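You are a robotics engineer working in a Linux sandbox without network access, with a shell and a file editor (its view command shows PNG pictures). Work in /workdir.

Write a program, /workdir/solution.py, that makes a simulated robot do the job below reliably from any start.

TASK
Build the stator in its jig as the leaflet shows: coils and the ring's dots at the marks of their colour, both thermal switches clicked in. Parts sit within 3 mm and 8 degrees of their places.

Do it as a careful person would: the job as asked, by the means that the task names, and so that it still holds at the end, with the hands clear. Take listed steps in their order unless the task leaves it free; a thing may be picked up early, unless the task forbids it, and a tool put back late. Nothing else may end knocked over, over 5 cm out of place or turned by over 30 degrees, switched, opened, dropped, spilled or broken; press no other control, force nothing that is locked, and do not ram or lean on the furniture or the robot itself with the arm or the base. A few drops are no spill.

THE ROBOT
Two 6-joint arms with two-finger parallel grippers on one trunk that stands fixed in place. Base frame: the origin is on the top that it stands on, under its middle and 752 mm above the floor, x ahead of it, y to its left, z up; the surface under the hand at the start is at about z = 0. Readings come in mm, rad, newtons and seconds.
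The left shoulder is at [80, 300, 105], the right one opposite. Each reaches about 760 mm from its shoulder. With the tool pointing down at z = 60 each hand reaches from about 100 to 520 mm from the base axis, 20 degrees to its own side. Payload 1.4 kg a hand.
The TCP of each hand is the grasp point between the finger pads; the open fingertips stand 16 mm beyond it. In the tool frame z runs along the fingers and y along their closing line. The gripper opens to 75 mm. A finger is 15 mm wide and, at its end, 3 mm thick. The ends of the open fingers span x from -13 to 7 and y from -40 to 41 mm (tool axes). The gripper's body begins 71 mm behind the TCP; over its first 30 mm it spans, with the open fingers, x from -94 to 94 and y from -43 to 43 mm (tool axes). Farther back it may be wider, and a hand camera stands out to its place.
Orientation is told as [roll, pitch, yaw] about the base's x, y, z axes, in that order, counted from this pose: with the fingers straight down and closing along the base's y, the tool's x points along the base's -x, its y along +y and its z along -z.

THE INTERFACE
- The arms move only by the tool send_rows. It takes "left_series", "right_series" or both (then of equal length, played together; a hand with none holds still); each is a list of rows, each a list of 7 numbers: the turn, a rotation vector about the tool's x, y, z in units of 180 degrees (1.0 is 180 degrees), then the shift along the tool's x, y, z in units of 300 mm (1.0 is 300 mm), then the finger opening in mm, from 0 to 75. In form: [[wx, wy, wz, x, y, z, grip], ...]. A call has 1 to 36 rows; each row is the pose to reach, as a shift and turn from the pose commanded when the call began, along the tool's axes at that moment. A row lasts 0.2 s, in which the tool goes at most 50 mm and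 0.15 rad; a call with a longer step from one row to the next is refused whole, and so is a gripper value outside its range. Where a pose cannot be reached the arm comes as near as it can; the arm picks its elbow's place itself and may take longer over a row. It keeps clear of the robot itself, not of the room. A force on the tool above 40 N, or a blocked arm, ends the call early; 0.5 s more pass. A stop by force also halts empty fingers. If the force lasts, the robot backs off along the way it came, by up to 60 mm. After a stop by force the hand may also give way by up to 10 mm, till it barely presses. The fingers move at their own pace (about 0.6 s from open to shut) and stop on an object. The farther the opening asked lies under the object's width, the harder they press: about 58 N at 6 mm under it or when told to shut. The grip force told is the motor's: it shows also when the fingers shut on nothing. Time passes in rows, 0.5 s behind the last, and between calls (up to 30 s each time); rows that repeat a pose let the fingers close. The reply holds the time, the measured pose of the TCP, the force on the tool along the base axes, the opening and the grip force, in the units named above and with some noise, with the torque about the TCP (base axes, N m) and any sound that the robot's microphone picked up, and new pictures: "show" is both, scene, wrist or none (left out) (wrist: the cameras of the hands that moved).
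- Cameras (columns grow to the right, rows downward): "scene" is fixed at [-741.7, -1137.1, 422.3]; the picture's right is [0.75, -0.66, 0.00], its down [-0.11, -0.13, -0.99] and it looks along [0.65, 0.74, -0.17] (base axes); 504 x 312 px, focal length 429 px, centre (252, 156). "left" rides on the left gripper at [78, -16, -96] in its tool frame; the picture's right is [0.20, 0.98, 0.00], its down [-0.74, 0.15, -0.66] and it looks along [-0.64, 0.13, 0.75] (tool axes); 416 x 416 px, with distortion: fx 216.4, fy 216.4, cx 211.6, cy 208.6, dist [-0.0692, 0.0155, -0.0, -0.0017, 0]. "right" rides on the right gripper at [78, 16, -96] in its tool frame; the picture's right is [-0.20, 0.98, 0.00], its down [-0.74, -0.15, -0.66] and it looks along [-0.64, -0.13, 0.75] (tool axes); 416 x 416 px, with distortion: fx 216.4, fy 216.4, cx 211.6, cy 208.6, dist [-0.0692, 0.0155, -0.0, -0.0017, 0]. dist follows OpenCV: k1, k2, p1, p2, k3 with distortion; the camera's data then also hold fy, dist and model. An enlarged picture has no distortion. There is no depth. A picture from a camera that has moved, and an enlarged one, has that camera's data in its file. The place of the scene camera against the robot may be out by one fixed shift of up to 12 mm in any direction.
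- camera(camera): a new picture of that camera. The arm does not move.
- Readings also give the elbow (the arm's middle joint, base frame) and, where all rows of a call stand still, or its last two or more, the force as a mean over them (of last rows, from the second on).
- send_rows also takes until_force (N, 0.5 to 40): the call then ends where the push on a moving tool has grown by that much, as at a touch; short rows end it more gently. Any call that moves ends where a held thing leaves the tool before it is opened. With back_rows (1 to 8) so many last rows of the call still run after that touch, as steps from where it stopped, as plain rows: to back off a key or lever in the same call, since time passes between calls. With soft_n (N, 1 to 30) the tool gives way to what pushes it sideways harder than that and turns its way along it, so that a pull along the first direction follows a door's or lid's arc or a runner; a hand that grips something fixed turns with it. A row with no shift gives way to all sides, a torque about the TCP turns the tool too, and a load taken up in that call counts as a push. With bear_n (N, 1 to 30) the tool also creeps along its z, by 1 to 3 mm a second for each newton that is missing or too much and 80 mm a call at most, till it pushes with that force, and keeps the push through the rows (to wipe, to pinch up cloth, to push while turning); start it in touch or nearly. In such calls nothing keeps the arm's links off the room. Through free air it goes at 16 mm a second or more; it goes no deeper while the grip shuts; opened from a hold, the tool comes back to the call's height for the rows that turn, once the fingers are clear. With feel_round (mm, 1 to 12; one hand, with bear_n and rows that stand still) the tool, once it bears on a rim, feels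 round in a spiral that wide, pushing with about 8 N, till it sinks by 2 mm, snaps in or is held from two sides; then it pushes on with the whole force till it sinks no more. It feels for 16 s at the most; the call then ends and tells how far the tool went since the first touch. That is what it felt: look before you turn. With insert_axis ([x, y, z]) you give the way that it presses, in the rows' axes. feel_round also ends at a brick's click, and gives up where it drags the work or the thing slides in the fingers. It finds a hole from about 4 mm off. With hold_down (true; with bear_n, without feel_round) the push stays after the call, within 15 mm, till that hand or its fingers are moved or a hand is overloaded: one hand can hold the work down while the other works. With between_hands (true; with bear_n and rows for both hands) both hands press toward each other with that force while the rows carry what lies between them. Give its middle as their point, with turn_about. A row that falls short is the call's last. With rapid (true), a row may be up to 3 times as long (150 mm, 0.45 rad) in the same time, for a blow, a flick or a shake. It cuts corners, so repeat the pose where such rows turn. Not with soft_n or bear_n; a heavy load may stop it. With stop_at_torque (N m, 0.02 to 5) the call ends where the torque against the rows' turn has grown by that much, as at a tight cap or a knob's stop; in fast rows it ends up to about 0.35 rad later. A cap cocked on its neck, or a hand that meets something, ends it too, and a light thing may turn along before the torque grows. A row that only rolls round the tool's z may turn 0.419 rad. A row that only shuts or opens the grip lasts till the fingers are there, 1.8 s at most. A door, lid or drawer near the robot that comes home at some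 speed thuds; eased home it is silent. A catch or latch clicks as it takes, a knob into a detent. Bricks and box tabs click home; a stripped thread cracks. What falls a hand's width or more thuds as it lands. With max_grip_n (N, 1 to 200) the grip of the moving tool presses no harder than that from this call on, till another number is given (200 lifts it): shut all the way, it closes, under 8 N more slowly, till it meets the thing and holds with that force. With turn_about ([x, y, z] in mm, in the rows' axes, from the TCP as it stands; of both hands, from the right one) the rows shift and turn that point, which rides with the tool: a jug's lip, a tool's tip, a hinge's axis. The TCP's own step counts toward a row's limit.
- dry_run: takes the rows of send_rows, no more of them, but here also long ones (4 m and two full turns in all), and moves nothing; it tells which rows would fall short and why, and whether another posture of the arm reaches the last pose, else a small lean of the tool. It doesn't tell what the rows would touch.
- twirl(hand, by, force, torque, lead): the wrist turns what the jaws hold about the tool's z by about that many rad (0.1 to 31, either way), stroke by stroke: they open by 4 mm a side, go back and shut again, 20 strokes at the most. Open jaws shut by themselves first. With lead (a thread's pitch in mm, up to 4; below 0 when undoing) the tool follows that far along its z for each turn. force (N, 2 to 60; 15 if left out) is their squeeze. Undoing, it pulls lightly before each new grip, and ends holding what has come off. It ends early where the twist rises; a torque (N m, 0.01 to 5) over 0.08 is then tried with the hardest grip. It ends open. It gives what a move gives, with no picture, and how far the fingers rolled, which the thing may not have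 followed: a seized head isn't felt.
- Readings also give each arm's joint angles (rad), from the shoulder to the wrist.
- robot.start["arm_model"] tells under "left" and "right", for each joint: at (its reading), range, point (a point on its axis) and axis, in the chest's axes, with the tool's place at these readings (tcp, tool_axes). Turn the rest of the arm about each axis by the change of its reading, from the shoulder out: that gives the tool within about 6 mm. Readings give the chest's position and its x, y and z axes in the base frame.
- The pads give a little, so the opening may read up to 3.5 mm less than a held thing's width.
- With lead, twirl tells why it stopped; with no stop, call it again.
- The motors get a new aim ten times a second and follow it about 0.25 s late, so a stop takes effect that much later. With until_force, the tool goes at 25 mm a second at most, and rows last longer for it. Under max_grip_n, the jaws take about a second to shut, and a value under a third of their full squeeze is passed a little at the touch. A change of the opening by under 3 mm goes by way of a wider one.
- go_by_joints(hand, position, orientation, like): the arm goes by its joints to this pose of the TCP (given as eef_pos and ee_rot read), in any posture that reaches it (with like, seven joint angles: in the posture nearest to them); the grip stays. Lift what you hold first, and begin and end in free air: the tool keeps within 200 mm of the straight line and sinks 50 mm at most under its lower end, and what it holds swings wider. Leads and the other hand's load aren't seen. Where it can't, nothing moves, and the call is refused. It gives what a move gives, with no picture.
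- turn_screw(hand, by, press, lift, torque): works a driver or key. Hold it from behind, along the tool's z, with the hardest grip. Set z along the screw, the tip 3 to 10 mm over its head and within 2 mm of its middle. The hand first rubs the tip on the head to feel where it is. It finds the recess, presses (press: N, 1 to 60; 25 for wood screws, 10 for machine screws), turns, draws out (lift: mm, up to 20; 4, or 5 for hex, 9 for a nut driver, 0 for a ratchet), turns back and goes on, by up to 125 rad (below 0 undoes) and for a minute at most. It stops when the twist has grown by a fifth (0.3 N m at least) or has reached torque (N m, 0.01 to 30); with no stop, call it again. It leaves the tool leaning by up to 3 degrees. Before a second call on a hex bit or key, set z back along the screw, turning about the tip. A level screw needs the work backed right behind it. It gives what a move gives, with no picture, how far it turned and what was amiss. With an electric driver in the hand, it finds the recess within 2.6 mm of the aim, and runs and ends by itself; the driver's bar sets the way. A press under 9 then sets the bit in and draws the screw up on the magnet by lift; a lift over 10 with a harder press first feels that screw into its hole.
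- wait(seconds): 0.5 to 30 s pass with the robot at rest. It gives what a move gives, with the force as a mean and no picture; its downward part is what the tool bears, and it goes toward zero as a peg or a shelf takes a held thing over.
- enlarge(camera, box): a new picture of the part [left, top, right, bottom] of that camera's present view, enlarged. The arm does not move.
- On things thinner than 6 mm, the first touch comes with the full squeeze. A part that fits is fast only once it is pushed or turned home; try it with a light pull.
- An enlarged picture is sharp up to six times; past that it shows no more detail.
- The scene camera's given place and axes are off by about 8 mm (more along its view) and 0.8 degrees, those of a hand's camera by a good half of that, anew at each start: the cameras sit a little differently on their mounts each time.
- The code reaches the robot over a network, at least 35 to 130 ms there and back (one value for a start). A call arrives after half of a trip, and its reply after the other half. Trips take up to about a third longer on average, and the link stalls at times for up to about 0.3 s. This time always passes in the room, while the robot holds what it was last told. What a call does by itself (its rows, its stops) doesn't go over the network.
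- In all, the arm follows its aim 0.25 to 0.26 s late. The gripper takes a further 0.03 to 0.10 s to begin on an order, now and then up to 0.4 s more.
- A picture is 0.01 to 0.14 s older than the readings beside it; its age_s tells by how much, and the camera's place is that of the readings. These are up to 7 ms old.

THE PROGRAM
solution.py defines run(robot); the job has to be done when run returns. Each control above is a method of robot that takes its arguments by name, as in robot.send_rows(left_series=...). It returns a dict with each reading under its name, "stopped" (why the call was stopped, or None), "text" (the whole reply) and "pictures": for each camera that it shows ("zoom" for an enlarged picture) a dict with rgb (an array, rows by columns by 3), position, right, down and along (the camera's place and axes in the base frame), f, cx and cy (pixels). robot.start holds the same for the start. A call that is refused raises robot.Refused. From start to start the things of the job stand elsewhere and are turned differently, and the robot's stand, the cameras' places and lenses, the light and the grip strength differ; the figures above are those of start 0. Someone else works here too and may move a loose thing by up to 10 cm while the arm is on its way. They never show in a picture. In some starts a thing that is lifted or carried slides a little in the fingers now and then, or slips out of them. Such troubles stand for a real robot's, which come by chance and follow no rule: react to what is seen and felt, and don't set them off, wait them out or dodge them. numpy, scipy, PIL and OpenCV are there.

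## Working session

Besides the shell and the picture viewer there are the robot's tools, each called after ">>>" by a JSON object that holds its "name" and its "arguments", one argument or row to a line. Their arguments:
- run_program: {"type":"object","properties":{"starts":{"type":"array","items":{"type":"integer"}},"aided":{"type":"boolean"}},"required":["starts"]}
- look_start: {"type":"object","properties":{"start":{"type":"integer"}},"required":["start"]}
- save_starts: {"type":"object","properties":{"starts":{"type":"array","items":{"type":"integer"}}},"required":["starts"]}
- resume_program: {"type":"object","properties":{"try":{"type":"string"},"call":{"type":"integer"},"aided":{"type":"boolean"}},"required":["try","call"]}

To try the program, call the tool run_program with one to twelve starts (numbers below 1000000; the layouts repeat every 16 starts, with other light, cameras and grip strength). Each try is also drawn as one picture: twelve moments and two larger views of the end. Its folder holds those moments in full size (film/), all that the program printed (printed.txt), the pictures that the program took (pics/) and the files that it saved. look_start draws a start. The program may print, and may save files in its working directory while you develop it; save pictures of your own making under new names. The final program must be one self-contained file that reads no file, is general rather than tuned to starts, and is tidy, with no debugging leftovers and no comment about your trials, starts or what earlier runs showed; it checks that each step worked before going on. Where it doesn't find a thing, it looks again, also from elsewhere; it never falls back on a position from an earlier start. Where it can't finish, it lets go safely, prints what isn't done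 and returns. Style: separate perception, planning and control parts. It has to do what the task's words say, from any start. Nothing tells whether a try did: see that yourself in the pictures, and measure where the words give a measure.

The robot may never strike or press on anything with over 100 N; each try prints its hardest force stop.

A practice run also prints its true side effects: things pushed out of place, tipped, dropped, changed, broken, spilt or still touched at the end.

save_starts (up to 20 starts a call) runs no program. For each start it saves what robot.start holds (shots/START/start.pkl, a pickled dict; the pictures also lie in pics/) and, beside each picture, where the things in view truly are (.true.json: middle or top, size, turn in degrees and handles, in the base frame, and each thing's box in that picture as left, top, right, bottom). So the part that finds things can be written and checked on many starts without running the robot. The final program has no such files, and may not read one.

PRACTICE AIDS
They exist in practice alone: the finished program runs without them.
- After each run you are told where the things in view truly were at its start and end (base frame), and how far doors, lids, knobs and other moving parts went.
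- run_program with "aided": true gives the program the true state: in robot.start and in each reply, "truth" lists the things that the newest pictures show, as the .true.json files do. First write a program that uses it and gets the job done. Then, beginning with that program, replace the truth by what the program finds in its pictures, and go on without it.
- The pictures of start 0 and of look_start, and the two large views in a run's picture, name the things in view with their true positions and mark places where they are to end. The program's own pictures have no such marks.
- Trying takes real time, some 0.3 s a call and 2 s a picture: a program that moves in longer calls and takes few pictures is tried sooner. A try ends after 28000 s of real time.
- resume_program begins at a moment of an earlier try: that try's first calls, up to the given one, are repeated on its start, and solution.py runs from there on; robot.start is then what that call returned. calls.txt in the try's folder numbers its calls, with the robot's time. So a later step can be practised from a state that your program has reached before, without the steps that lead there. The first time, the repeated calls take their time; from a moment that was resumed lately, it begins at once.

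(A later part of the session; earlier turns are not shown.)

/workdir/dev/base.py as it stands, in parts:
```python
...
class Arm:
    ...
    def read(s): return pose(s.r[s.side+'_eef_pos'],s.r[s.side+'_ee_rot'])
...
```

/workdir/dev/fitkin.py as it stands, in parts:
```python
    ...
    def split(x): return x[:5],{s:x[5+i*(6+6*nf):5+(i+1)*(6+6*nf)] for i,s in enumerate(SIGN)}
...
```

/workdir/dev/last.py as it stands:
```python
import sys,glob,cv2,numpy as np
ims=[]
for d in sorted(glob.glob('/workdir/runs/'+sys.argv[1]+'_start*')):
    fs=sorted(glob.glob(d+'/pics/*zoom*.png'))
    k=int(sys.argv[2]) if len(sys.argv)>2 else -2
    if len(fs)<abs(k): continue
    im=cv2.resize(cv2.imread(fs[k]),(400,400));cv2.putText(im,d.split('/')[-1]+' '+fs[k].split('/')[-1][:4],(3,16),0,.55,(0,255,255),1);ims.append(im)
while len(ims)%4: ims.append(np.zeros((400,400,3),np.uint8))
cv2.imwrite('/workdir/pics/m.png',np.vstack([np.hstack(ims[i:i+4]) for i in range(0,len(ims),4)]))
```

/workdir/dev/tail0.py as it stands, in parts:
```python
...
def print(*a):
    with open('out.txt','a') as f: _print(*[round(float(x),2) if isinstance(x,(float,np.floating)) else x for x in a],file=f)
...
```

>>> {"name": "run_program", "arguments": {
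  "starts": [224,225,226,227,228,229,230,231,232,233,234,235]
}}

```text
start 224: the program ran to its end; ended at 1166 s after 524 calls; force stops 0; side effects: none; picture: runs/051_start224/film.png
truly, at the start (base frame, mm): stator yoke middle [411.0, 198.0, 14.0], turned -94.0 degrees; red coil middle [177.0, 90.0, 32.0], turned 35.0 degrees; slot wedge middle [400.0, -130.0, 33.0], turned 0.0 degrees; yellow coil middle [402.0, 425.0, 32.0], turned 76.0 degrees; slot wedge middle [400.0, -166.0, 33.0], turned 0.0 degrees; blue coil middle [204.0, 248.0, 32.0], turned 138.0 degrees; slot wedge middle [400.0, -202.0, 33.0], turned 0.0 degrees; red coil middle [397.0, 333.0, 32.0], turned -31.0 degrees; slot wedge middle [400.0, -238.0, 33.0], turned 0.0 degrees; yellow coil middle [280.0, 263.0, 32.0], turned -1.0 degrees; slot wedge middle [400.0, -274.0, 33.0], turned 0.0 degrees; blue coil middle [330.0, 326.0, 32.0], turned 78.0 degrees; slot wedge middle [400.0, -310.0, 33.0], turned 0.0 degrees; link ring middle [188.0, -112.0, 12.0], turned -120.0 degrees; thermal switch middle [293.0, -284.0, 12.0], turned 45.0 degrees; wire spool middle [700.0, -420.0, 50.0], turned -82.0 degrees
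truly, at the end (base frame, mm): stator yoke middle [329.0, 40.0, 31.0], turned -150.0 degrees; red coil middle [329.0, 72.0, 40.0], turned 90.0 degrees; yellow coil middle [357.0, 23.0, 40.0], turned -30.0 degrees; slot wedge middle [345.0, 67.0, 37.0], turned 61.0 degrees; red coil middle [329.0, 7.0, 40.0], turned -90.0 degrees; slot wedge middle [361.0, 39.0, 37.0], turned 0.0 degrees; yellow coil middle [302.0, 56.0, 40.0], turned 150.0 degrees; slot wedge middle [313.0, 67.0, 37.0], turned 120.0 degrees; blue coil middle [301.0, 23.0, 40.0], turned -150.0 degrees; link ring middle [329.0, 39.0, 72.0], turned -90.0 degrees; thermal switch middle [357.0, 40.0, 88.0], turned 89.0 degrees
the stator is built

start 225: the program ran to its end; ended at 1360 s after 580 calls; force stops 0; side effects: none; picture: runs/051_start225/film.png
truly, at the start (base frame, mm): stator yoke middle [359.0, 100.0, 14.0], turned -94.0 degrees; red coil middle [187.0, 61.0, 32.0], turned -174.0 degrees; slot wedge middle [350.0, -230.0, 33.0], turned 0.0 degrees; yellow coil middle [392.0, 276.0, 32.0], turned 98.0 degrees; slot wedge middle [350.0, -266.0, 33.0], turned 0.0 degrees; blue coil middle [45.0, 168.0, 32.0], turned 168.0 degrees; slot wedge middle [350.0, -302.0, 33.0], turned 0.0 degrees; red coil middle [314.0, 274.0, 32.0], turned -132.0 degrees; slot wedge middle [350.0, -338.0, 33.0], turned 0.0 degrees; yellow coil middle [132.0, 60.0, 32.0], turned -36.0 degrees; slot wedge middle [350.0, -374.0, 33.0], turned 0.0 degrees; blue coil middle [173.0, 317.0, 32.0], turned 104.0 degrees; slot wedge middle [350.0, -410.0, 33.0], turned 0.0 degrees; link ring middle [224.0, -257.0, 12.0], turned 13.0 degrees; thermal switch middle [141.0, -248.0, 12.0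], turned -176.0 degrees; leaflet middle [577.0, -100.0, 133.0], turned -98.0 degrees
truly, at the end (base frame, mm): stator yoke middle [280.0, -60.0, 31.0], turned -150.0 degrees; red coil middle [280.0, -92.0, 40.0], turned -90.0 degrees; slot wedge middle [296.0, -34.0, 37.0], turned 60.0 degrees; yellow coil middle [308.0, -76.0, 40.0], turned -30.0 degrees; slot wedge middle [265.0, -33.0, 37.0], turned 120.0 degrees; blue coil middle [252.0, -76.0, 40.0], turned -149.0 degrees; slot wedge middle [296.0, -88.0, 37.0], turned -60.0 degrees; red coil middle [280.0, -28.0, 40.0], turned 90.0 degrees; slot wedge middle [312.0, -60.0, 37.0], turned 1.0 degrees; yellow coil middle [252.0, -44.0, 40.0], turned 150.0 degrees; slot wedge middle [248.0, -60.0, 37.0], turned 179.0 degrees; blue coil middle [308.0, -44.0, 40.0], turned 31.0 degrees; slot wedge middle [264.0, -88.0, 37.0], turned 60.0 degrees; link ring middle [280.0, -61.0, 72.0], turned 91.0 degrees; thermal switch middle [252.0, -61.0, 88.0], turned -90.0 degrees; leaflet middle [577.0, -100.0, 133.0], turned -98.0 degrees
the stator is built

start 226: the program ran to its end; ended at 1202 s after 541 calls; force stops 0; side effects: none; picture: runs/051_start226/film.png
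truly, at the start (base frame, mm): stator yoke middle [359.0, 229.0, 14.0], turned -79.0 degrees; red coil middle [255.0, 208.0, 32.0], turned 8.0 degrees; slot wedge middle [400.0, -130.0, 33.0], turned 0.0 degrees; yellow coil middle [248.0, 318.0, 32.0], turned -178.0 degrees; slot wedge middle [400.0, -166.0, 33.0], turned 0.0 degrees; blue coil middle [201.0, 322.0, 32.0], turned -9.0 degrees; slot wedge middle [400.0, -202.0, 33.0], turned 0.0 degrees; red coil middle [394.0, 364.0, 32.0], turned 56.0 degrees; slot wedge middle [400.0, -238.0, 33.0], turned 0.0 degrees; yellow coil middle [200.0, 107.0, 32.0], turned 175.0 degrees; slot wedge middle [400.0, -274.0, 33.0], turned 0.0 degrees; blue coil middle [306.0, 401.0, 32.0], turned -104.0 degrees; slot wedge middle [400.0, -310.0, 33.0], turned 0.0 degrees; link ring middle [129.0, -25.0, 12.0], turned 10.0 degrees; thermal switch middle [189.0, -304.0, 12.0], turned 137.0 degrees; thermal switch middle [482.0, -233.0, 12.0], turned -89.0 degrees
truly, at the end (base frame, mm): stator yoke middle [330.0, 41.0, 31.0], turned -150.0 degrees; red coil middle [330.0, 8.0, 40.0], turned -90.0 degrees; slot wedge middle [298.0, 41.0, 37.0], turned 1.0 degrees; yellow coil middle [358.0, 24.0, 40.0], turned -30.0 degrees; slot wedge middle [347.0, 68.0, 37.0], turned 60.0 degrees; blue coil middle [359.0, 57.0, 40.0], turned 30.0 degrees; red coil middle [330.0, 73.0, 40.0], turned 90.0 degrees; yellow coil middle [302.0, 57.0, 40.0], turned 149.0 degrees; slot wedge middle [314.0, 68.0, 37.0], turned 120.0 degrees; blue coil middle [302.0, 25.0, 40.0], turned -150.0 degrees; link ring middle [330.0, 41.0, 72.0], turned -92.0 degrees; thermal switch middle [302.0, 42.0, 88.0], turned -91.0 degrees; leaflet middle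 [578.0, 103.0, 133.0], turned -102.0 degrees
the stator is built

start 227: the program ran to its end; ended at 1273 s after 578 calls; force stops 0; side effects: none; picture: runs/051_start227/film.png
truly, at the start (base frame, mm): stator yoke middle [411.0, 163.0, 14.0], turned -95.0 degrees; red coil middle [299.0, 171.0, 32.0], turned -113.0 degrees; slot wedge middle [400.0, -180.0, 33.0], turned 0.0 degrees; yellow coil middle [279.0, 304.0, 32.0], turned -120.0 degrees; slot wedge middle [400.0, -216.0, 33.0], turned 0.0 degrees; blue coil middle [156.0, 277.0, 32.0], turned 70.0 degrees; slot wedge middle [400.0, -252.0, 33.0], turned 0.0 degrees; red coil middle [449.0, 271.0, 32.0], turned -143.0 degrees; slot wedge middle [400.0, -288.0, 33.0], turned 0.0 degrees; yellow coil middle [224.0, 144.0, 32.0], turned -157.0 degrees; slot wedge middle [400.0, -324.0, 33.0], turned 0.0 degrees; blue coil middle [352.0, 298.0, 32.0], turned 170.0 degrees; slot wedge middle [400.0, -360.0, 33.0], turned 0.0 degrees; link ring middle [198.0, -117.0, 12.0], turned -121.0 degrees; thermal switch middle [314.0, -165.0, 12.0], turned 7.0 degrees; thermal switch middle [279.0, -296.0, 12.0], turned -35.0 degrees
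truly, at the end (base frame, mm): stator yoke middle [330.0, -9.0, 31.0], turned -150.0 degrees; red coil middle [330.0, -42.0, 40.0], turned -90.0 degrees; slot wedge middle [298.0, -10.0, 37.0], turned 0.0 degrees; yellow coil middle [302.0, 7.0, 40.0], turned 150.0 degrees; blue coil middle [358.0, 7.0, 40.0], turned 30.0 degrees; red coil middle [329.0, 23.0, 40.0], turned 90.0 degrees; yellow coil middle [358.0, -26.0, 40.0], turned -30.0 degrees; slot wedge middle [314.0, 18.0, 37.0], turned 120.0 degrees; blue coil middle [302.0, -26.0, 40.0], turned -150.0 degrees; link ring middle [329.0, -10.0, 72.0], turned -91.0 degrees; thermal switch middle [301.0, -10.0, 88.0], turned 90.0 degrees
259 blue it does not sit right [('l', array([297., -22., 101.]))]
the stator is built

start 228: the program ran to its end; ended at 1391 s after 603 calls; force stops 0; side effects: none; picture: runs/051_start228/film.png
truly, at the start (base frame, mm): stator yoke middle [173.0, 117.0, 14.0], turned -125.0 degrees; slot wedge middle [445.0, -92.0, 33.0], turned 45.0 degrees; yellow coil middle [162.0, 386.0, 32.0], turned 71.0 degrees; slot wedge middle [471.0, -117.0, 33.0], turned 45.0 degrees; blue coil middle [-101.0, 35.0, 32.0], turned -171.0 degrees; slot wedge middle [496.0, -143.0, 33.0], turned 45.0 degrees; red coil middle [22.0, 114.0, 32.0], turned -44.0 degrees; slot wedge middle [522.0, -168.0, 33.0], turned 45.0 degrees; yellow coil middle [67.0, -99.0, 32.0], turned -92.0 degrees; slot wedge middle [547.0, -194.0, 33.0], turned 45.0 degrees; blue coil middle [-25.0, 269.0, 32.0], turned 154.0 degrees; slot wedge middle [573.0, -219.0, 33.0], turned 45.0 degrees; link ring middle [353.0, -207.0, 12.0], turned -8.0 degrees; thermal switch middle [462.0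, -214.0, 12.0], turned -7.0 degrees; thermal switch middle [413.0, -294.0, 12.0], turned -149.0 degrees; wire spool middle [283.0, 523.0, 50.0], turned -80.0 degrees
truly, at the end (base frame, mm): stator yoke middle [276.0, -21.0, 31.0], turned 75.0 degrees; red coil middle [253.0, 2.0, 40.0], turned 135.0 degrees; slot wedge middle [298.0, 0.0, 37.0], turned 44.0 degrees; yellow coil middle [244.0, -30.0, 40.0], turned -166.0 degrees; slot wedge middle [268.0, 9.0, 37.0], turned 104.0 degrees; blue coil middle [267.0, -52.0, 40.0], turned -105.0 degrees; slot wedge middle [253.0, -44.0, 37.0], turned 45.0 degrees; red coil middle [299.0, -44.0, 40.0], turned -45.0 degrees; slot wedge middle [284.0, -53.0, 37.0], turned 105.0 degrees; yellow coil middle [307.0, -13.0, 40.0], turned 14.0 degrees; slot wedge middle [306.0, -29.0, 37.0], turned -15.0 degrees; blue coil middle [285.0, 10.0, 40.0], turned 75.0 degrees; link ring middle [276.0, -21.0, 72.0], turned -46.0 degrees; thermal switch middle [296.0, -2.0, 88.0], turned -46.0 degrees; thermal switch middle [256.0, -41.0, 88.0], turned 134.0 degrees; wire spool middle [283.0, 523.0, 50.0], turned -80.0 degrees
the stator is built

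start 229: the program ran to its end; ended at 1170 s after 534 calls; force stops 0; side effects: none; picture: runs/051_start229/film.png
truly, at the start (base frame, mm): stator yoke middle [390.0, 284.0, 14.0], turned -16.0 degrees; slot wedge middle [400.0, -80.0, 33.0], turned 0.0 degrees; yellow coil middle [498.0, 439.0, 32.0], turned -176.0 degrees; slot wedge middle [400.0, -116.0, 33.0], turned 0.0 degrees; blue coil middle [226.0, 406.0, 32.0], turned -142.0 degrees; slot wedge middle [400.0, -152.0, 33.0], turned 0.0 degrees; red coil middle [393.0, 439.0, 32.0], turned -107.0 degrees; slot wedge middle [400.0, -188.0, 33.0], turned 0.0 degrees; yellow coil middle [239.0, 301.0, 32.0], turned -15.0 degrees; slot wedge middle [400.0, -224.0, 33.0], turned 0.0 degrees; blue coil middle [233.0, 536.0, 32.0], turned 28.0 degrees; slot wedge middle [400.0, -260.0, 33.0], turned 0.0 degrees; thermal switch middle [334.0, -197.0, 12.0], turned 63.0 degrees; leaflet middle [624.0, 139.0, 133.0], turned -88.0 degrees; wire spool middle [700.0, -370.0, 50.0], turned -82.0 degrees; wire spool middle [720.0, 470.0, 50.0], turned -125.0 degrees
truly, at the end (base frame, mm): stator yoke middle [330.0, 90.0, 31.0], turned -91.0 degrees; slot wedge middle [314.0, 117.0, 37.0], turned 119.0 degrees; yellow coil middle [301.0, 107.0, 40.0], turned 149.0 degrees; slot wedge middle [361.0, 90.0, 37.0], turned 0.0 degrees; slot wedge middle [346.0, 117.0, 37.0], turned 59.0 degrees; red coil middle [331.0, 123.0, 40.0], turned 89.0 degrees; slot wedge middle [298.0, 90.0, 37.0], turned 180.0 degrees; yellow coil middle [358.0, 73.0, 40.0], turned -31.0 degrees; blue coil middle [358.0, 107.0, 40.0], turned 29.0 degrees; link ring middle [329.0, 91.0, 72.0], turned 89.0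 degrees; thermal switch middle [301.0, 91.0, 88.0], turned 89.0 degrees; thermal switch middle [357.0, 90.0, 88.0], turned 89.0 degrees
the stator is built

start 230: the program ran to its end; ended at 1536 s after 653 calls; force stops 0; side effects: none; picture: runs/051_start230/film.png
truly, at the start (base frame, mm): stator yoke middle [397.0, 98.0, 14.0], turned 77.0 degrees; red coil middle [171.0, -34.0, 32.0], turned -41.0 degrees; slot wedge middle [400.0, -230.0, 33.0], turned 0.0 degrees; yellow coil middle [300.0, 385.0, 32.0], turned 108.0 degrees; slot wedge middle [400.0, -266.0, 33.0], turned 0.0 degrees; blue coil middle [228.0, 248.0, 32.0], turned 2.0 degrees; slot wedge middle [400.0, -302.0, 33.0], turned 0.0 degrees; red coil middle [230.0, 98.0, 32.0], turned -60.0 degrees; slot wedge middle [400.0, -338.0, 33.0], turned 0.0 degrees; yellow coil middle [293.0, 189.0, 32.0], turned 20.0 degrees; slot wedge middle [400.0, -374.0, 33.0], turned 0.0 degrees; blue coil middle [293.0, 315.0, 32.0], turned 157.0 degrees; slot wedge middle [400.0, -410.0, 33.0], turned 0.0 degrees; link ring middle [291.0, -186.0, 12.0], turned -136.0 degrees; thermal switch middle [349.0, -400.0, 12.0], turned -164.0 degrees; leaflet middle [624.0, -126.0, 133.0], turned -98.0 degrees
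truly, at the end (base frame, mm): stator yoke middle [330.0, -59.0, 31.0], turned 30.0 degrees; red coil middle [330.0, -27.0, 40.0], turned 90.0 degrees; slot wedge middle [345.0, -32.0, 37.0], turned 60.0 degrees; yellow coil middle [301.0, -44.0, 40.0], turned 150.0 degrees; slot wedge middle [314.0, -31.0, 37.0], turned 119.0 degrees; blue coil middle [302.0, -76.0, 40.0], turned -150.0 degrees; red coil middle [330.0, -92.0, 40.0], turned -91.0 degrees; slot wedge middle [362.0, -60.0, 37.0], turned 0.0 degrees; yellow coil middle [358.0, -76.0, 40.0], turned -30.0 degrees; blue coil middle [358.0, -43.0, 40.0], turned 29.0 degrees; link ring middle [329.0, -59.0, 72.0], turned -88.0 degrees; thermal switch middle [357.0, -58.0, 88.0], turned -89.0 degrees
219 yellow it has slipped out of the grip [('l', array([304., 380.,  95.]))]
260 yellow stopped in row 34 (left hand): the held thing left the tool; the commanded pose is now the [('l', array([262.,  92., 136.]))]
539 ring it is not where it was [('r', array([ 276., -163.,   59.]))]
the stator is built

start 231: the program ran to its end; ended at 1258 s after 572 calls; force stops 0; side effects: none; picture: runs/051_start231/film.png
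truly, at the start (base frame, mm): stator yoke middle [304.0, 209.0, 14.0], turned 6.0 degrees; red coil middle [187.0, 79.0, 32.0], turned -44.0 degrees; slot wedge middle [400.0, -130.0, 33.0], turned 0.0 degrees; yellow coil middle [415.0, 297.0, 32.0], turned 92.0 degrees; slot wedge middle [400.0, -166.0, 33.0], turned 0.0 degrees; blue coil middle [230.0, 352.0, 32.0], turned -30.0 degrees; slot wedge middle [400.0, -202.0, 33.0], turned 0.0 degrees; red coil middle [407.0, 402.0, 32.0], turned -24.0 degrees; slot wedge middle [400.0, -238.0, 33.0], turned 0.0 degrees; yellow coil middle [296.0, 343.0, 32.0], turned 137.0 degrees; slot wedge middle [400.0, -274.0, 33.0], turned 0.0 degrees; blue coil middle [151.0, 512.0, 32.0], turned -3.0 degrees; slot wedge middle [400.0, -310.0, 33.0], turned 0.0 degrees; link ring middle [272.0, -113.0, 12.0], turned 83.0 degrees; wire spool middle [700.0, -420.0, 50.0], turned -82.0 degrees; wire spool middle [720.0, 420.0, 50.0], turned -125.0 degrees
truly, at the end (base frame, mm): stator yoke middle [330.0, 40.0, 31.0], turned -30.0 degrees; red coil middle [329.0, 73.0, 40.0], turned 90.0 degrees; slot wedge middle [346.0, 67.0, 37.0], turned 60.0 degrees; yellow coil middle [358.0, 24.0, 40.0], turned -29.0 degrees; blue coil middle [302.0, 24.0, 40.0], turned -150.0 degrees; slot wedge middle [361.0, 40.0, 37.0], turned 0.0 degrees; red coil middle [330.0, 8.0, 40.0], turned -89.0 degrees; slot wedge middle [314.0, 68.0, 37.0], turned 120.0 degrees; yellow coil middle [301.0, 56.0, 40.0], turned 150.0 degrees; link ring middle [329.0, 41.0, 72.0], turned 89.0 degrees; thermal switch middle [357.0, 41.0, 88.0], turned 89.0 degrees
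111 yoke stopped in row 8 (left hand): the held thing left the tool; the commanded pose is now the  [('l', array([279., 227.,  73.]))]
the stator is built

start 232: the program ran to its end; ended at 1219 s after 541 calls; force stops 0; side effects: none; picture: runs/051_start232/film.png
truly, at the start (base frame, mm): stator yoke middle [410.0, 110.0, 14.0], turned 170.0 degrees; red coil middle [206.0, 61.0, 32.0], turned 36.0 degrees; slot wedge middle [400.0, -230.0, 33.0], turned 0.0 degrees; yellow coil middle [357.0, 308.0, 32.0], turned 134.0 degrees; slot wedge middle [400.0, -266.0, 33.0], turned 0.0 degrees; blue coil middle [280.0, 258.0, 32.0], turned 103.0 degrees; slot wedge middle [400.0, -302.0, 33.0], turned 0.0 degrees; red coil middle [457.0, 259.0, 32.0], turned -47.0 degrees; slot wedge middle [400.0, -338.0, 33.0], turned 0.0 degrees; slot wedge middle [400.0, -374.0, 33.0], turned 0.0 degrees; blue coil middle [378.0, 409.0, 32.0], turned 164.0 degrees; slot wedge middle [400.0, -410.0, 33.0], turned 0.0 degrees; link ring middle [219.0, -222.0, 12.0], turned 159.0 degrees; thermal switch middle [315.0, -253.0, 12.0], turned -142.0 degrees; thermal switch middle [211.0, -316.0, 12.0], turned -41.0 degrees; leaflet middle [624.0, -96.0, 133.0], turned -98.0 degrees
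truly, at the end (base frame, mm): stator yoke middle [329.0, -60.0, 31.0], turned 150.0 degrees; red coil middle [329.0, -28.0, 40.0], turned 90.0 degrees; yellow coil middle [301.0, -44.0, 40.0], turned 150.0 degrees; slot wedge middle [313.0, -32.0, 37.0], turned 120.0 degrees; red coil middle [330.0, -93.0, 40.0], turned -90.0 degrees; blue coil middle [357.0, -44.0, 40.0], turned 30.0 degrees; link ring middle [329.0, -59.0, 72.0], turned -91.0 degrees; thermal switch middle [301.0, -59.0, 88.0], turned -90.0 degrees
the stator is built

start 233: the program ran to its end; ended at 1210 s after 519 calls; force stops 0; side effects: none; picture: runs/051_start233/film.png
truly, at the start (base frame, mm): stator yoke middle [388.0, 147.0, 14.0], turned 74.0 degrees; red coil middle [187.0, -7.0, 32.0], turned 101.0 degrees; slot wedge middle [400.0, -230.0, 33.0], turned 0.0 degrees; yellow coil middle [470.0, 337.0, 32.0], turned 160.0 degrees; slot wedge middle [400.0, -266.0, 33.0], turned 0.0 degrees; blue coil middle [267.0, 129.0, 32.0], turned -10.0 degrees; slot wedge middle [400.0, -302.0, 33.0], turned 0.0 degrees; red coil middle [301.0, 266.0, 32.0], turned 99.0 degrees; slot wedge middle [400.0, -338.0, 33.0], turned 0.0 degrees; yellow coil middle [188.0, 174.0, 32.0], turned 172.0 degrees; slot wedge middle [400.0, -374.0, 33.0], turned 0.0 degrees; blue coil middle [304.0, 326.0, 32.0], turned 118.0 degrees; slot wedge middle [400.0, -410.0, 33.0], turned 0.0 degrees; link ring middle [179.0, -270.0, 12.0], turned 17.0 degrees; thermal switch middle [292.0, -428.0, 12.0], turned 34.0 degrees; thermal switch middle [257.0, -486.0, 12.0], turned 142.0 degrees
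truly, at the end (base frame, mm): stator yoke middle [330.0, -60.0, 31.0], turned 30.0 degrees; yellow coil middle [302.0, -43.0, 40.0], turned 150.0 degrees; slot wedge middle [314.0, -31.0, 37.0], turned 119.0 degrees; blue coil middle [302.0, -76.0, 40.0], turned -150.0 degrees; red coil middle [330.0, -27.0, 40.0], turned 90.0 degrees; blue coil middle [359.0, -43.0, 40.0], turned 30.0 degrees; slot wedge middle [298.0, -60.0, 37.0], turned 0.0 degrees; link ring middle [331.0, -59.0, 72.0], turned -90.0 degrees; thermal switch middle [303.0, -59.0, 88.0], turned 90.0 degrees
the stator is built

start 234: the program ran to its end; ended at 1254 s after 565 calls; force stops 0; side effects: none; picture: runs/051_start234/film.png
truly, at the start (base frame, mm): stator yoke middle [501.0, 339.0, 14.0], turned 88.0 degrees; red coil middle [282.0, 189.0, 32.0], turned -13.0 degrees; slot wedge middle [400.0, -130.0, 33.0], turned 0.0 degrees; yellow coil middle [504.0, 443.0, 32.0], turned -62.0 degrees; slot wedge middle [400.0, -166.0, 33.0], turned 0.0 degrees; blue coil middle [220.0, 411.0, 32.0], turned 115.0 degrees; slot wedge middle [400.0, -202.0, 33.0], turned 0.0 degrees; red coil middle [374.0, 340.0, 32.0], turned 16.0 degrees; slot wedge middle [400.0, -238.0, 33.0], turned 0.0 degrees; yellow coil middle [299.0, 266.0, 32.0], turned -123.0 degrees; slot wedge middle [400.0, -274.0, 33.0], turned 0.0 degrees; blue coil middle [140.0, 362.0, 32.0], turned -62.0 degrees; slot wedge middle [400.0, -310.0, 33.0], turned 0.0 degrees; thermal switch middle [307.0, -240.0, 12.0], turned -33.0 degrees; leaflet middle [573.0, 6.0, 133.0], turned -89.0 degrees; wire spool middle [700.0, -420.0, 50.0], turned -82.0 degrees
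truly, at the end (base frame, mm): stator yoke middle [329.0, 40.0, 31.0], turned 30.0 degrees; red coil middle [329.0, 72.0, 40.0], turned 90.0 degrees; slot wedge middle [361.0, 39.0, 37.0], turned 0.0 degrees; yellow coil middle [357.0, 23.0, 40.0], turned -29.0 degrees; slot wedge middle [313.0, 67.0, 37.0], turned 120.0 degrees; blue coil middle [301.0, 23.0, 40.0], turned -150.0 degrees; red coil middle [330.0, 7.0, 40.0], turned -90.0 degrees; yellow coil middle [301.0, 56.0, 40.0], turned 150.0 degrees; blue coil middle [357.0, 56.0, 40.0], turned 30.0 degrees; link ring middle [328.0, 40.0, 72.0], turned -89.0 degrees; thermal switch middle [300.0, 39.0, 88.0], turned 90.0 degrees
282 blue stopped in row 7 (left hand): the held thing left the tool; the commanded pose is now the  [('l', array([338., 183.,  94.]))]
the stator is built

start 235: the program ran to its end; ended at 1224 s after 557 calls; force stops 0; side effects: none; picture: runs/051_start235/film.png
truly, at the start (base frame, mm): stator yoke middle [376.0, 212.0, 14.0], turned -83.0 degrees; red coil middle [189.0, 121.0, 32.0], turned 141.0 degrees; slot wedge middle [400.0, -130.0, 33.0], turned 0.0 degrees; yellow coil middle [320.0, 500.0, 32.0], turned -64.0 degrees; slot wedge middle [400.0, -166.0, 33.0], turned 0.0 degrees; blue coil middle [307.0, 349.0, 32.0], turned -109.0 degrees; slot wedge middle [400.0, -202.0, 33.0], turned 0.0 degrees; red coil middle [523.0, 320.0, 32.0], turned 153.0 degrees; slot wedge middle [400.0, -238.0, 33.0], turned 0.0 degrees; yellow coil middle [212.0, 190.0, 32.0], turned -101.0 degrees; slot wedge middle [400.0, -274.0, 33.0], turned 0.0 degrees; blue coil middle [176.0, 468.0, 32.0], turned 28.0 degrees; slot wedge middle [400.0, -310.0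, 33.0], turned 0.0 degrees; link ring middle [155.0, -101.0, 12.0], turned -36.0 degrees; thermal switch middle [463.0, -275.0, 12.0], turned -3.0 degrees; thermal switch middle [240.0, -367.0, 12.0], turned -138.0 degrees
truly, at the end (base frame, mm): stator yoke middle [330.0, 41.0, 31.0], turned -150.0 degrees; yellow coil middle [358.0, 24.0, 40.0], turned -30.0 degrees; slot wedge middle [361.0, 41.0, 37.0], turned 0.0 degrees; blue coil middle [302.0, 25.0, 40.0], turned -150.0 degrees; slot wedge middle [345.0, 67.0, 37.0], turned 61.0 degrees; red coil middle [330.0, 73.0, 40.0], turned 91.0 degrees; slot wedge middle [298.0, 41.0, 37.0], turned 0.0 degrees; yellow coil middle [302.0, 57.0, 40.0], turned 150.0 degrees; slot wedge middle [314.0, 12.0, 37.0], turned 60.0 degrees; blue coil middle [358.0, 57.0, 40.0], turned 30.0 degrees; link ring middle [330.0, 40.0, 72.0], turned 89.0 degrees; thermal switch middle [302.0, 40.0, 88.0], turned 91.0 degrees; thermal switch middle [358.0, 39.0, 88.0], turned -90.0 degrees
the stator is built
```

```bash
cd /workdir; python3 dev/last.py 051; grep -n -B32 -A12 "does not sit right" runs/051_start227/out.txt | cut -c1-170
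```

```text
155-  offset False [-0.21  2.73 -0.63] [0.17 0.11 0.23] [2.0, -2.9, 4.9]
156-  offset False [-0.21  2.73 -0.63] [0.17 0.11 0.23] [2.0, -2.9, 4.9]
157-  offset False [-0.21  2.73 -0.63] [0.17 0.11 0.23] [2.0, -2.9, 4.9]
158-   world 1.0 [-0.35 -0.24  0.26 -0.12 -0.02 -0.01]
159- seated 0.84 [-0.37 -0.03 -0.22 -0.01  0.43 -0.4 ] [0.73 0.73]
160-# 235 done yellow 37 367
161-== blue left 2.3 True 0 [344.44 299.12  31.69] [-0.17 -0.   -0.98] 12 235
162- inspect 0.82 [ 0.38 -0.06 -0.05 -0.04 -0.02 -0.07]
163- inspect 0.81 [ 0.14  0.57 -0.09  0.01  0.    0.04]
164- inspect 0.76 [ 0.02 -1.47  0.25  0.07  0.01 -0.11]
165- at grip [-0.19 -0.07 -0.49 -0.01 -0.16  0.09]
166-   slips 130.0 0.88 0.88 [0. 0. 0.] 
167-   fit 0.78 [ 0.08  0.08 -0.18  0.11  0.01  0.01]
168- hold [-0.11  0.08 -0.67  0.11 -0.15  0.01] width 11.3
169-   world 1.0 [-0.67  0.55  0.13 -0.04 -0.05 -0.21]
170-   guide 0.86 [-0.   -0.11 -0.16 -0.    0.   -0.14]
171-  offset True [ 0.48 -0.47 66.28] [-0.4   0.02  0.24] [-1.0, 0.0, -2.6]
172-   slips 113.8 0.76 0.76 [0. 0. 0.] 
173-   fit 0.72 [ 0.15  0.   -0.05  0.02  0.03 -0.03]
174- hold [ 0.04  0.08 -0.71  0.13 -0.13 -0.02] width 11.3
175-   world 1.0 [ 0.51 -0.67  0.38 -0.04 -0.03  0.05]
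176-   guide 0.82 [ 0.04  0.07 -0.26 -0.    0.    0.08]
177-  offset True [-0.7  -0.82 30.01] [-2.23  0.2  -0.24] [-0.5, -0.8, -1.8]
178-  offset False [ 0.05 -0.76 23.46] [-2.4   0.17 -0.36] [-1.2, 0.7, -1.1]
179-  offset False [ 0.05 -0.76 23.46] [-2.4   0.17 -0.36] [-1.2, 0.7, -1.1]
180-  offset False [1.27 0.33 8.92] [ 0.05 -0.13 -0.06] [-0.4, 1.3, -1.3]
181-  offset False [1.27 0.33 8.92] [ 0.05 -0.13 -0.06] [-0.4, 1.3, -1.3]
182-  offset False [ 1.35  0.08 -1.22] [-0.18 -0.04 -0.23] [-0.9, 1.8, 2.7]
183-  offset False [ 1.35  0.08 -1.22] [-0.18 -0.04 -0.23] [-0.9, 1.8, 2.7]
184-  offset False [ 1.35  0.08 -1.22] [-0.18 -0.04 -0.23] [-0.9, 1.8, 2.7]
185-   world 1.0 [ 0.15 -0.43  0.22 -0.03 -0.02 -0.01]
186- seated 0.81 [-0.92 -0.14 -2.87  0.08 -1.99 -0.55] [0.69 0.64]
187:blue: it does not sit right
188-== blue left 2.04 True 0 [295.7  -22.84  36.75] [-0.03  0.   -1.  ] 12 259
189- inspect 0.71 [-1.77 -1.58  1.36  0.04 -0.04  0.76]
190- inspect 0.74 [ 0.33  0.    1.03  0.01 -0.12 -0.09]
191- inspect 0.69 [ 1.29  1.16  0.5  -0.04 -0.1  -0.11]
192- at grip [ 0.03 -1.42  0.61  0.23 -0.1   0.16]
193-   slips 83.2 0.40 0.40 [0. 0. 0.] 
194-   fit 0.59 [ 0.26 -0.07 -0.2   0.39  0.03  0.01]
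195- hold [ 0.29 -0.08  0.41  0.39 -0.07  0.01] width 11.4
196-   world 1.0 [-0.69  0.32  0.53  0.01  0.03 -0.1 ]
197-   guide 0.61 [ 0.07 -0.16 -0.12  0.   -0.    0.05]
198-  offset True [ 0.85 -0.43 68.38] [ 0.19 -0.18 -0.15] [1.5, -0.5, 0.0]
199-   slips 81.9 0.46 0.46 [0. 0. 0.] 
```

View /workdir/pics/m.png

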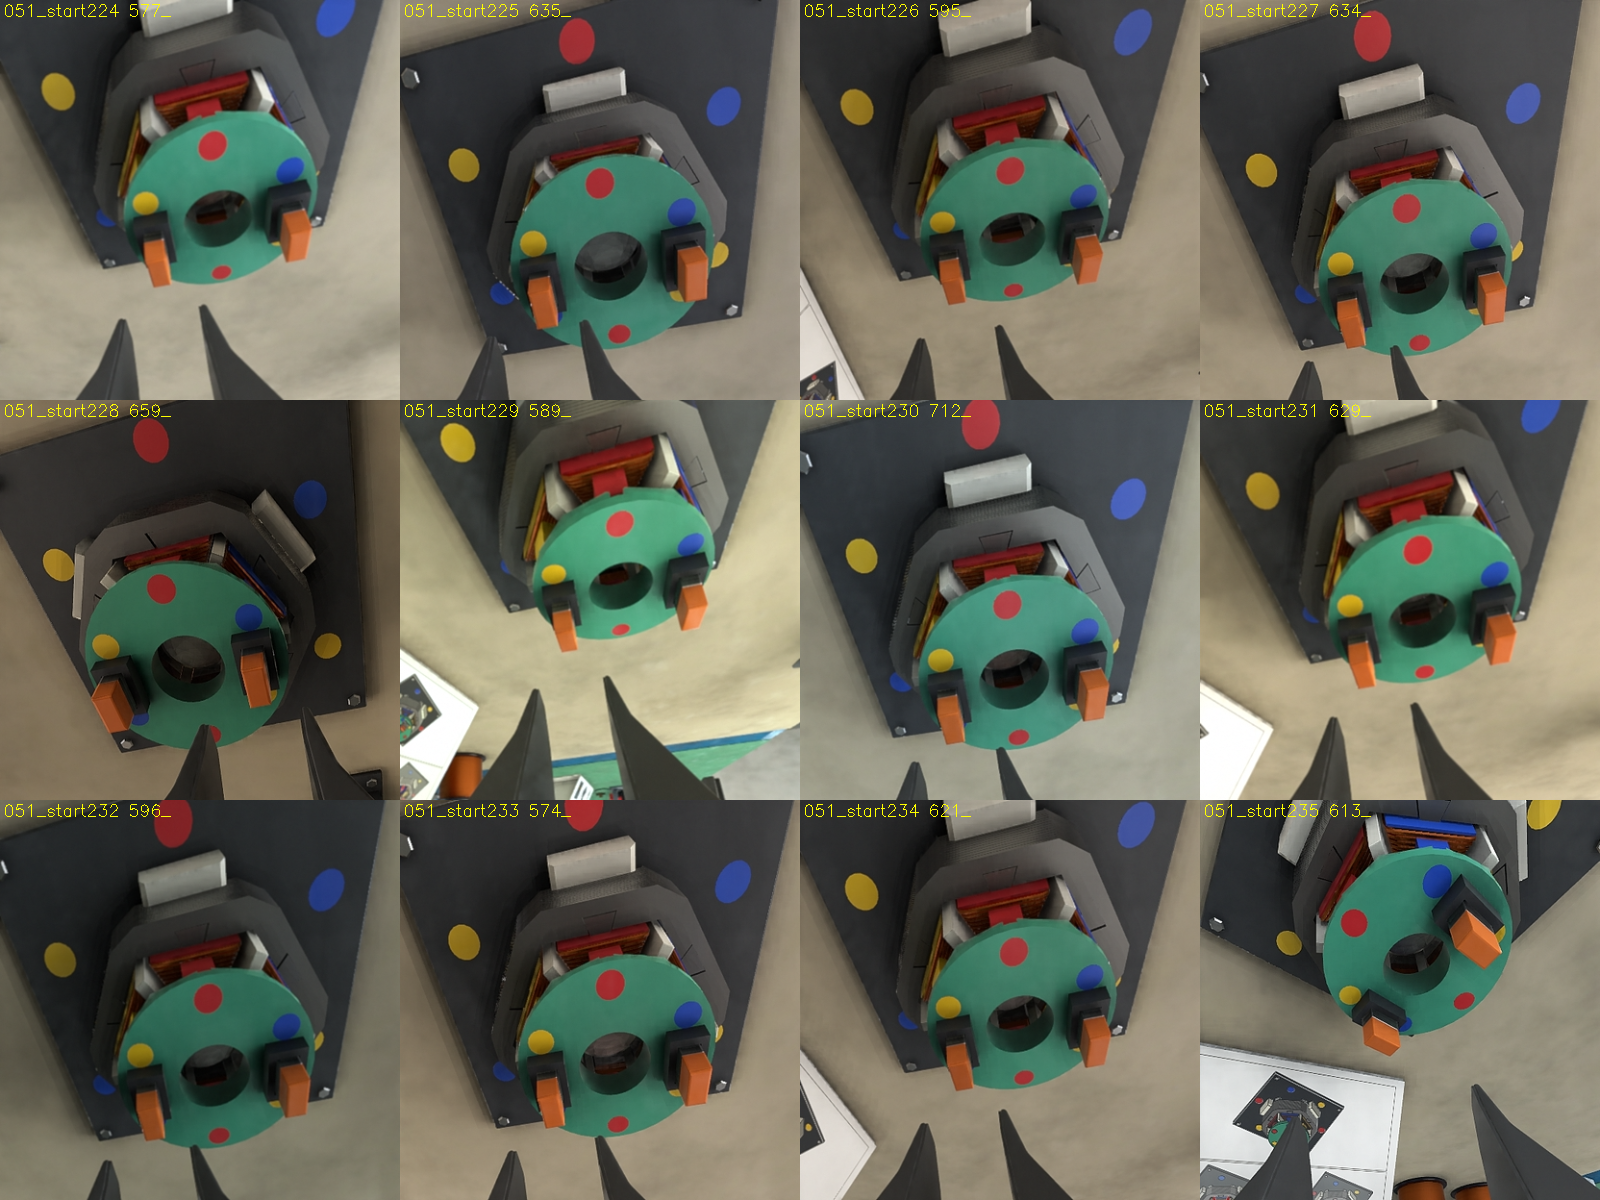

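```bash
cd /workdir && grep -n -B14 -A3 "does not sit right" runs/050_start215/out.txt | cut -c1-170; python3 - <<'E'
import glob,re,collections,numpy as np
rows=collections.defaultdict(list)
for f in glob.glob('/workdir/runs/05[01]_*/out.txt'):
    kind=None;first=False
    for l in open(f):
        if l.startswith('=='): kind=l.split()[1];first=True
        if l.startswith(' seated') and first:
            v=[float(x) for x in re.findall(r'-?\d+\.?\d*(?:e-?\d+)?',l)]
            rows['coil' if kind in('red','yellow','blue') else kind].append(v);first=False
np.set_printoptions(precision=2,suppress=True,linewidth=200)
for k,v in rows.items():
    v=np.array(v);print(k,len(v));print(np.percentile(v,[0,2,10,50,90,98,100],axis=0))
E
grep -n -B8 -A22 "ring: it is not where" runs/051_start230/out.txt | cut -c1-170
```

```text
318-  offset False [ 2.28 -0.22 36.86] [-0.39  0.73  0.4 ] [-0.5, 1.7, 4.2]
319-  offset False [ 1.46  1.79 36.78] [0.03 0.93 0.26] [-1.7, 0.0, 4.6]
320-  offset False [ 1.27  2.   36.78] [0.03 0.93 0.28] [-1.5, 0.3, 3.3]
321-  offset False [-2.82  2.71 32.32] [0.45 1.3  0.06] [-0.6, -0.5, 0.8]
322-  offset False [-2.82  2.71 32.32] [0.45 1.3  0.06] [-0.6, -0.5, 0.8]
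323-  offset False [ 0.96 -1.11 21.21] [0.05 0.17 0.37] [-0.3, 1.5, -0.3]
324-  offset False [ 0.96 -1.11 21.21] [0.05 0.17 0.37] [-0.3, 1.5, -0.3]
325-  offset False [ 1.03 -1.04  9.42] [-0.07  0.25  0.17] [0.0, -0.2, -0.2]
326-  offset False [ 1.03 -1.04  9.42] [-0.07  0.25  0.17] [0.0, -0.2, -0.2]
327-  offset False [ 2.35 -0.5  -0.62] [ 0.15 -0.15  0.28] [1.1, 0.7, 5.7]
328-  offset False [ 2.35 -0.5  -0.62] [ 0.15 -0.15  0.28] [1.1, 0.7, 5.7]
329-  offset False [ 2.35 -0.5  -0.62] [ 0.15 -0.15  0.28] [1.1, 0.7, 5.7]
330-   world 0.97 [ 0.17  0.41  0.28  0.1  -0.02  0.06]
331- seated 0.79 [ 0.02 -2.87  0.99 -3.49  0.24  0.57] [0.21 0.86]
332:wedge: it does not sit right
333-== wedge right 4.69 True 0 [297.3   39.49  37.64] [ 0.18 -0.06 -0.98] 4.6 397
334- inspect 0.99 [-1.92 -0.53 -0.05 -2.87  0.72  0.59]
335- inspect 0.87 [ 0.97 -0.9  -0.06 -0.07 -0.1  -0.21]
yoke 24
[[ 0.9  -0.83 -0.74 -0.57 -0.12 -0.1  -0.18  0.73  0.85]
 [ 0.9  -0.82 -0.74 -0.54 -0.09 -0.1  -0.17  0.75  0.86]
 [ 0.91 -0.48 -0.69 -0.5  -0.05 -0.03 -0.09  0.83  0.89]
 [ 0.93 -0.37  0.46 -0.3   0.01  0.16  0.12  0.93  0.9 ]
 [ 0.94 -0.11  0.83 -0.21  0.07  0.25  0.21  1.    0.92]
 [ 0.96  0.45  1.04 -0.16  0.18  0.27  0.24  1.03  0.92]
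 [ 0.96  0.71  1.21 -0.15  0.2   0.27  0.24  1.03  0.92]]
coil 145
[[ 0.55 -1.28 -0.67 -2.87 -0.87 -1.99 -1.5   0.44  0.3 ]
 [ 0.64 -0.83 -0.61 -2.43 -0.66 -1.66 -1.21  0.52  0.55]
 [ 0.67 -0.56 -0.43 -1.37 -0.27 -0.7  -0.73  0.57  0.6 ]
 [ 0.75 -0.09  0.04 -0.13  0.01 -0.01 -0.16  0.67  0.79]
 [ 0.87  0.46  0.48  0.56  0.21  0.49  0.41  0.73  0.89]
 [ 0.9   0.65  0.65  0.99  0.36  0.57  0.78  0.78  0.97]
 [ 0.92  0.86  1.    1.49  0.58  0.66  1.13  0.79  0.98]]
wedge 145
[[ 0.62 -0.83 -2.87 -1.13 -3.49 -1.11 -2.3   0.12  0.16]
 [ 0.73 -0.66 -2.07 -0.98 -2.62 -0.84 -1.81  0.21  0.52]
 [ 0.83 -0.5  -1.17 -0.58 -0.53 -0.65 -0.36  0.27  0.6 ]
 [ 0.96 -0.14 -0.26  0.08 -0.15 -0.2   0.    0.44  0.7 ]
 [ 0.99  0.32  0.5   1.01  0.02  0.16  0.45  0.72  0.82]
 [ 1.    0.52  1.05  1.59  0.16  0.36  1.14  0.82  0.86]
 [ 1.    0.78  1.63  4.95  0.58  0.48  5.94  0.88  0.87]]
ring 24
[[ 0.69 -0.94 -0.82 -0.92 -0.2  -0.1  -0.45  0.59  0.88]
 [ 0.71 -0.91 -0.8  -0.92 -0.18 -0.07 -0.45  0.61  0.88]
 [ 0.75 -0.63 -0.62 -0.67 -0.13 -0.03 -0.35  0.7   0.89]
 [ 0.82 -0.16 -0.04 -0.26 -0.    0.04 -0.1   0.76  0.96]
 [ 0.89  0.59  0.67 -0.03  0.14  0.11  0.45  0.79  0.99]
 [ 0.92  0.75  0.86  0.08  0.18  0.24  0.91  0.8   0.99]
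 [ 0.93  0.87  0.96  0.09  0.21  0.28  0.96  0.8   0.99]]
switch 48
[[ 0.41 -1.87 -1.74 -0.69 -0.61 -0.89 -5.25  0.05  0.78]
 [ 0.74 -1.51 -1.5  -0.25 -0.41 -0.88 -1.23  0.49  0.79]
 [ 0.83 -1.23 -0.83  0.69 -0.28 -0.56 -0.18  0.6   0.83]
 [ 0.89 -0.24  0.01  1.02  0.    0.1   0.24  0.66  0.86]
 [ 0.92  1.43  0.52  1.5   0.3   0.46  0.52  0.7   0.9 ]
 [ 0.93  1.78  0.83  2.86  0.49  0.97  0.77  0.71  0.93]
 [ 0.93  2.17  1.38  8.61  0.63  0.99  1.54  0.73  1.  ]]
470-  offset False [-0.64 -0.21 -0.72] [-0.24  0.08  0.01] [-1.4, -1.2, 2.9]
471-  offset False [-0.64 -0.21 -0.72] [-0.24  0.08  0.01] [-1.4, -1.2, 2.9]
472-   world 1.0 [-0.58 -0.5  -0.08  0.03  0.   -0.14]
473- seated 0.95 [ 0.07 -0.15  0.22  0.15  0.25  0.78] [0.6  0.72]
474-# 536 done wedge 118 1001
475-== ring right 0.91 True 0 [ 294.22 -185.31   11.51] [ 0.  0. -1.] 22.8 536
476- inspect 0.13 [-3.86 -6.43  0.22  0.01 -0.01 -5.24]
477- again 0.0 [-23.44 -20.4   -0.23   0.01   0.04  80.45]
478:ring: it is not where it was
479- examine ring [ 282.8 -246.2   14. ] 0.89 (array([ 289.1 , -245.44,   11.47]), array([ 0., -0.,  1.]), np.float64(44.334542424922375)) 546
480-== ring right 0.91 True 0 [ 289.1  -245.44   11.47] [-0.  0. -1.] 22.8 546
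481- inspect 0.75 [-0.15  1.14 -0.24  0.02  0.03  0.25]
482- inspect 0.81 [-0.01 -1.05  0.06 -0.01  0.02 -0.17]
483- inspect 0.81 [ 0.22  0.58 -0.09 -0.01 -0.01  0.03]
484- at grip [ 2.14  0.06  0.5   0.35 -0.11 -0.07]
485-   slips 160.3 0.77 0.77 [0. 0. 0.] 
486-   fit 0.84 [ 0.24 -0.11  0.02  0.12 -0.01  0.17]
487- hold [ 2.38 -0.11  0.51  0.12 -0.12  0.17] width 21.8
488-   world 1.0 [-0.74  0.18  0.31  0.03  0.04 -0.07]
489-   guide 0.87 [ 0.11 -0.04 -0.18 -0.    0.   -0.05]
490-  offset True [-0.    1.89 18.47] [-0.06 -0.01  0.46] [-1.6, -1.3, -1.8]
491-   slips 163.3 0.55 0.55 [0. 0. 0.] 
492-   fit 0.43 [ 0.14  0.06  0.    0.03  0.03 -0.04]
493- hold [ 2.38 -0.11  0.51  0.12 -0.12  0.17] width 21.8
494-   world 1.0 [-0.14  0.37  0.31  0.04 -0.03 -0.08]
495-   guide 0.89 [-0.01  0.01 -0.23  0.    0.    0.1 ]
496-  offset True [-0.27 -0.14 10.45] [ 0.08  0.03 -0.21] [-0.6, -0.7, -1.1]
497-  offset False [ 0.08 -0.6   3.29] [-0.05  0.2   0.05] [0.3, 0.4, 0.5]
498-  offset False [ 0.08 -0.6   3.29] [-0.05  0.2   0.05] [0.3, 0.4, 0.5]
499-  offset False [0.63 0.27 0.8 ] [-0.21 -0.04  0.08] [-0.6, 0.1, 2.2]
500-  offset False [0.63 0.27 0.8 ] [-0.21 -0.04  0.08] [-0.6, 0.1, 2.2]
```

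```bash
cd /workdir && python3 - <<'E'
import glob,re
for f in sorted(glob.glob('/workdir/runs/05[01]_*/out.txt')):
    kind=None;L=open(f).read().split('\n')
    for i,l in enumerate(L):
        if l.startswith('=='): kind=l.split()[1]
        if l.startswith(' seated'):
            v=[float(x) for x in re.findall(r'-?\d+\.?\d*(?:e-?\d+)?',l)]
            if v[3]>1.9 or v[0]<0.5:
                print(f.split('/')[3],kind);print('\n'.join(x[:130] for x in L[i-3:i+8]));print()
E
```

```text
050_start214 wedge
  offset False [ 0.97 -0.79 -0.69] [ 0.02  0.11 -0.19] [0.4, 0.3, 3.9]
  offset False [ 0.97 -0.79 -0.69] [ 0.02  0.11 -0.19] [0.4, 0.3, 3.9]
   world 1.0 [ 0.78 -0.44  0.46 -0.1  -0.01  0.08]
 seated 0.77 [-0.61 -1.21  4.95 -0.04 -0.9   2.09] [0.51 0.67]
   world 1.0 [-0.66 -1.23 -0.18 -0.11  0.05 -0.18]
   world 1.0 [-0.37 -1.21 -0.06 -0.09  0.04 -0.13]
 seated 0.94 [ 0.08 -1.3   0.29  0.07  0.18 -0.36] [0.57 0.65]
# 438 done wedge 70 795
== wedge right 2.82 True 0 [ 405.54 -408.59   32.92] [-0.17 -0.   -0.98] 4.6 438
 inspect 0.96 [ 0.66  0.19  0.   -0.07  0.02  0.15]
 inspect 0.95 [-0.46 -1.18 -0.33 -0.05  0.   -0.13]

050_start222 switch
  offset False [5.6  2.48 2.46] [-0.14 -1.17 -1.21] [1.1, -0.2, 0.1]
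  offset False [5.6  2.48 2.46] [-0.14 -1.17 -1.21] [1.1, -0.2, 0.1]
   world 1.0 [-0.89  0.97  0.21  0.08 -0.01 -0.16]
 seated 0.83 [ 0.74  0.46  2.49  0.3   0.45 -0.97] [0.65 0.93]
   world 1.0 [-0.61  0.43  0.1  -0.05  0.08 -0.06]
TEXT 579 ['heard: snap'] ['heard']
   world 1.0 [-0.02  0.45  0.15 -0.01  0.1   0.05]
 seated 0.89 [ 2.19  0.16  0.79 -0.18  0.28 -1.24] [0.64 0.87]
# 584 done switch 110 1073
== switch right 2.37 True 0 [ 477.65 -429.42   11.54] [-0.  0. -1.] 7.9 584
 inspect 0.8 [ 0.46 -1.96 -0.25  0.07  0.04  0.13]

051_start227 switch
  offset False [ 2.76 -0.69  0.42] [-6.26  4.16 -0.29] [0.3, 0.0, 0.9]
TEXT 538 ['heard: snap'] ['heard']
   world 1.0 [-0.06 -0.05 -0.11  0.07 -0.07  0.  ]
 seated 0.86 [-0.56  0.37  2.    0.1  -0.15  0.51] [0.6  0.87]
# 545 done switch 81 937
== switch right 1.55 True 0 [ 271.34 -294.66   11.71] [-0.17  0.   -0.98] 7.9 545
 inspect 0.86 [ 0.62  0.29 -0.27  0.04 -0.03 -0.22]
 inspect 0.87 [-0.03 -0.66  0.25  0.09 -0.03 -0.13]
 inspect 0.72 [ 0.19  0.13  0.01 -0.02  0.04  0.06]
 at grip [-0.04  1.58 -0.27 -0.07 -0.04 -0.28]
   slips 21.4 0.55 0.55 [0. 0. 0.] 

051_start232 wedge
  offset False [ 0.56  0.01 -0.73] [ 0.15  0.01 -0.01] [1.0, 0.8, 4.8]
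  offset False [ 0.56  0.01 -0.73] [ 0.15  0.01 -0.01] [1.0, 0.8, 4.8]
   world 1.0 [-0.18 -0.27 -0.22  0.13  0.    0.04]
 seated 0.75 [-0.45 -2.03  2.14 -2.73  0.4   0.18] [0.47 0.85]
   world 1.0 [ 0.74  0.07 -0.39  0.1  -0.06  0.11]
   world 1.0 [ 0.77  0.26 -0.39  0.12 -0.    0.2 ]
 seated 0.76 [-0.53 -2.02  1.77 -2.78  0.25  0.31] [0.51 0.85]
# 348 done wedge 50 592
== wedge right 1.49 True 0 [ 390.26 -335.28   32.38] [-0.  0. -1.] 4.6 348
 inspect 0.96 [ 1.37  0.68  0.16 -0.03  0.02  0.24]
 inspect 0.97 [-0.24 -0.7  -0.11 -0.    0.01 -0.11]

051_start235 switch
  offset False [0.53 0.95 0.44] [-6.27  4.44 -0.12] [-0.2, -1.4, 0.4]
TEXT 541 ['heard: snap'] ['heard']
   world 0.94 [0.71 2.25 0.08 0.18 0.02 0.21]
 seated 0.41 [ 0.22 -1.74  8.61 -0.4   0.25 -5.25] [0.05 1.  ]
   world 0.96 [ 0.02  0.79 -0.37 -0.03 -0.03 -0.11]
 seated 0.78 [-0.14 -0.96 -0.07 -0.05  0.2   0.42] [0.58 0.81]
# 550 done switch 71 962
   world 0.96 [-0.2   0.39 -0.31 -0.04 -0.03 -0.04]
 seated 0.9 [ 0.41  0.    0.06 -0.1  -0.02  0.24] [0.78 0.89]
# 552 done ring 72 964
   world 0.93 [-0.23  0.37 -0.22 -0.04 -0.03 -0.05]
```

```bash
cd /workdir; ls pics | head -80; ls runs | cut -c1-3 | sort -u | wc -l; df -h . | tail -1
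```

```text
m.png
m1.png
m2.png
t4.txt
50
/dev/vda        252G   13G   69G  16% /
```

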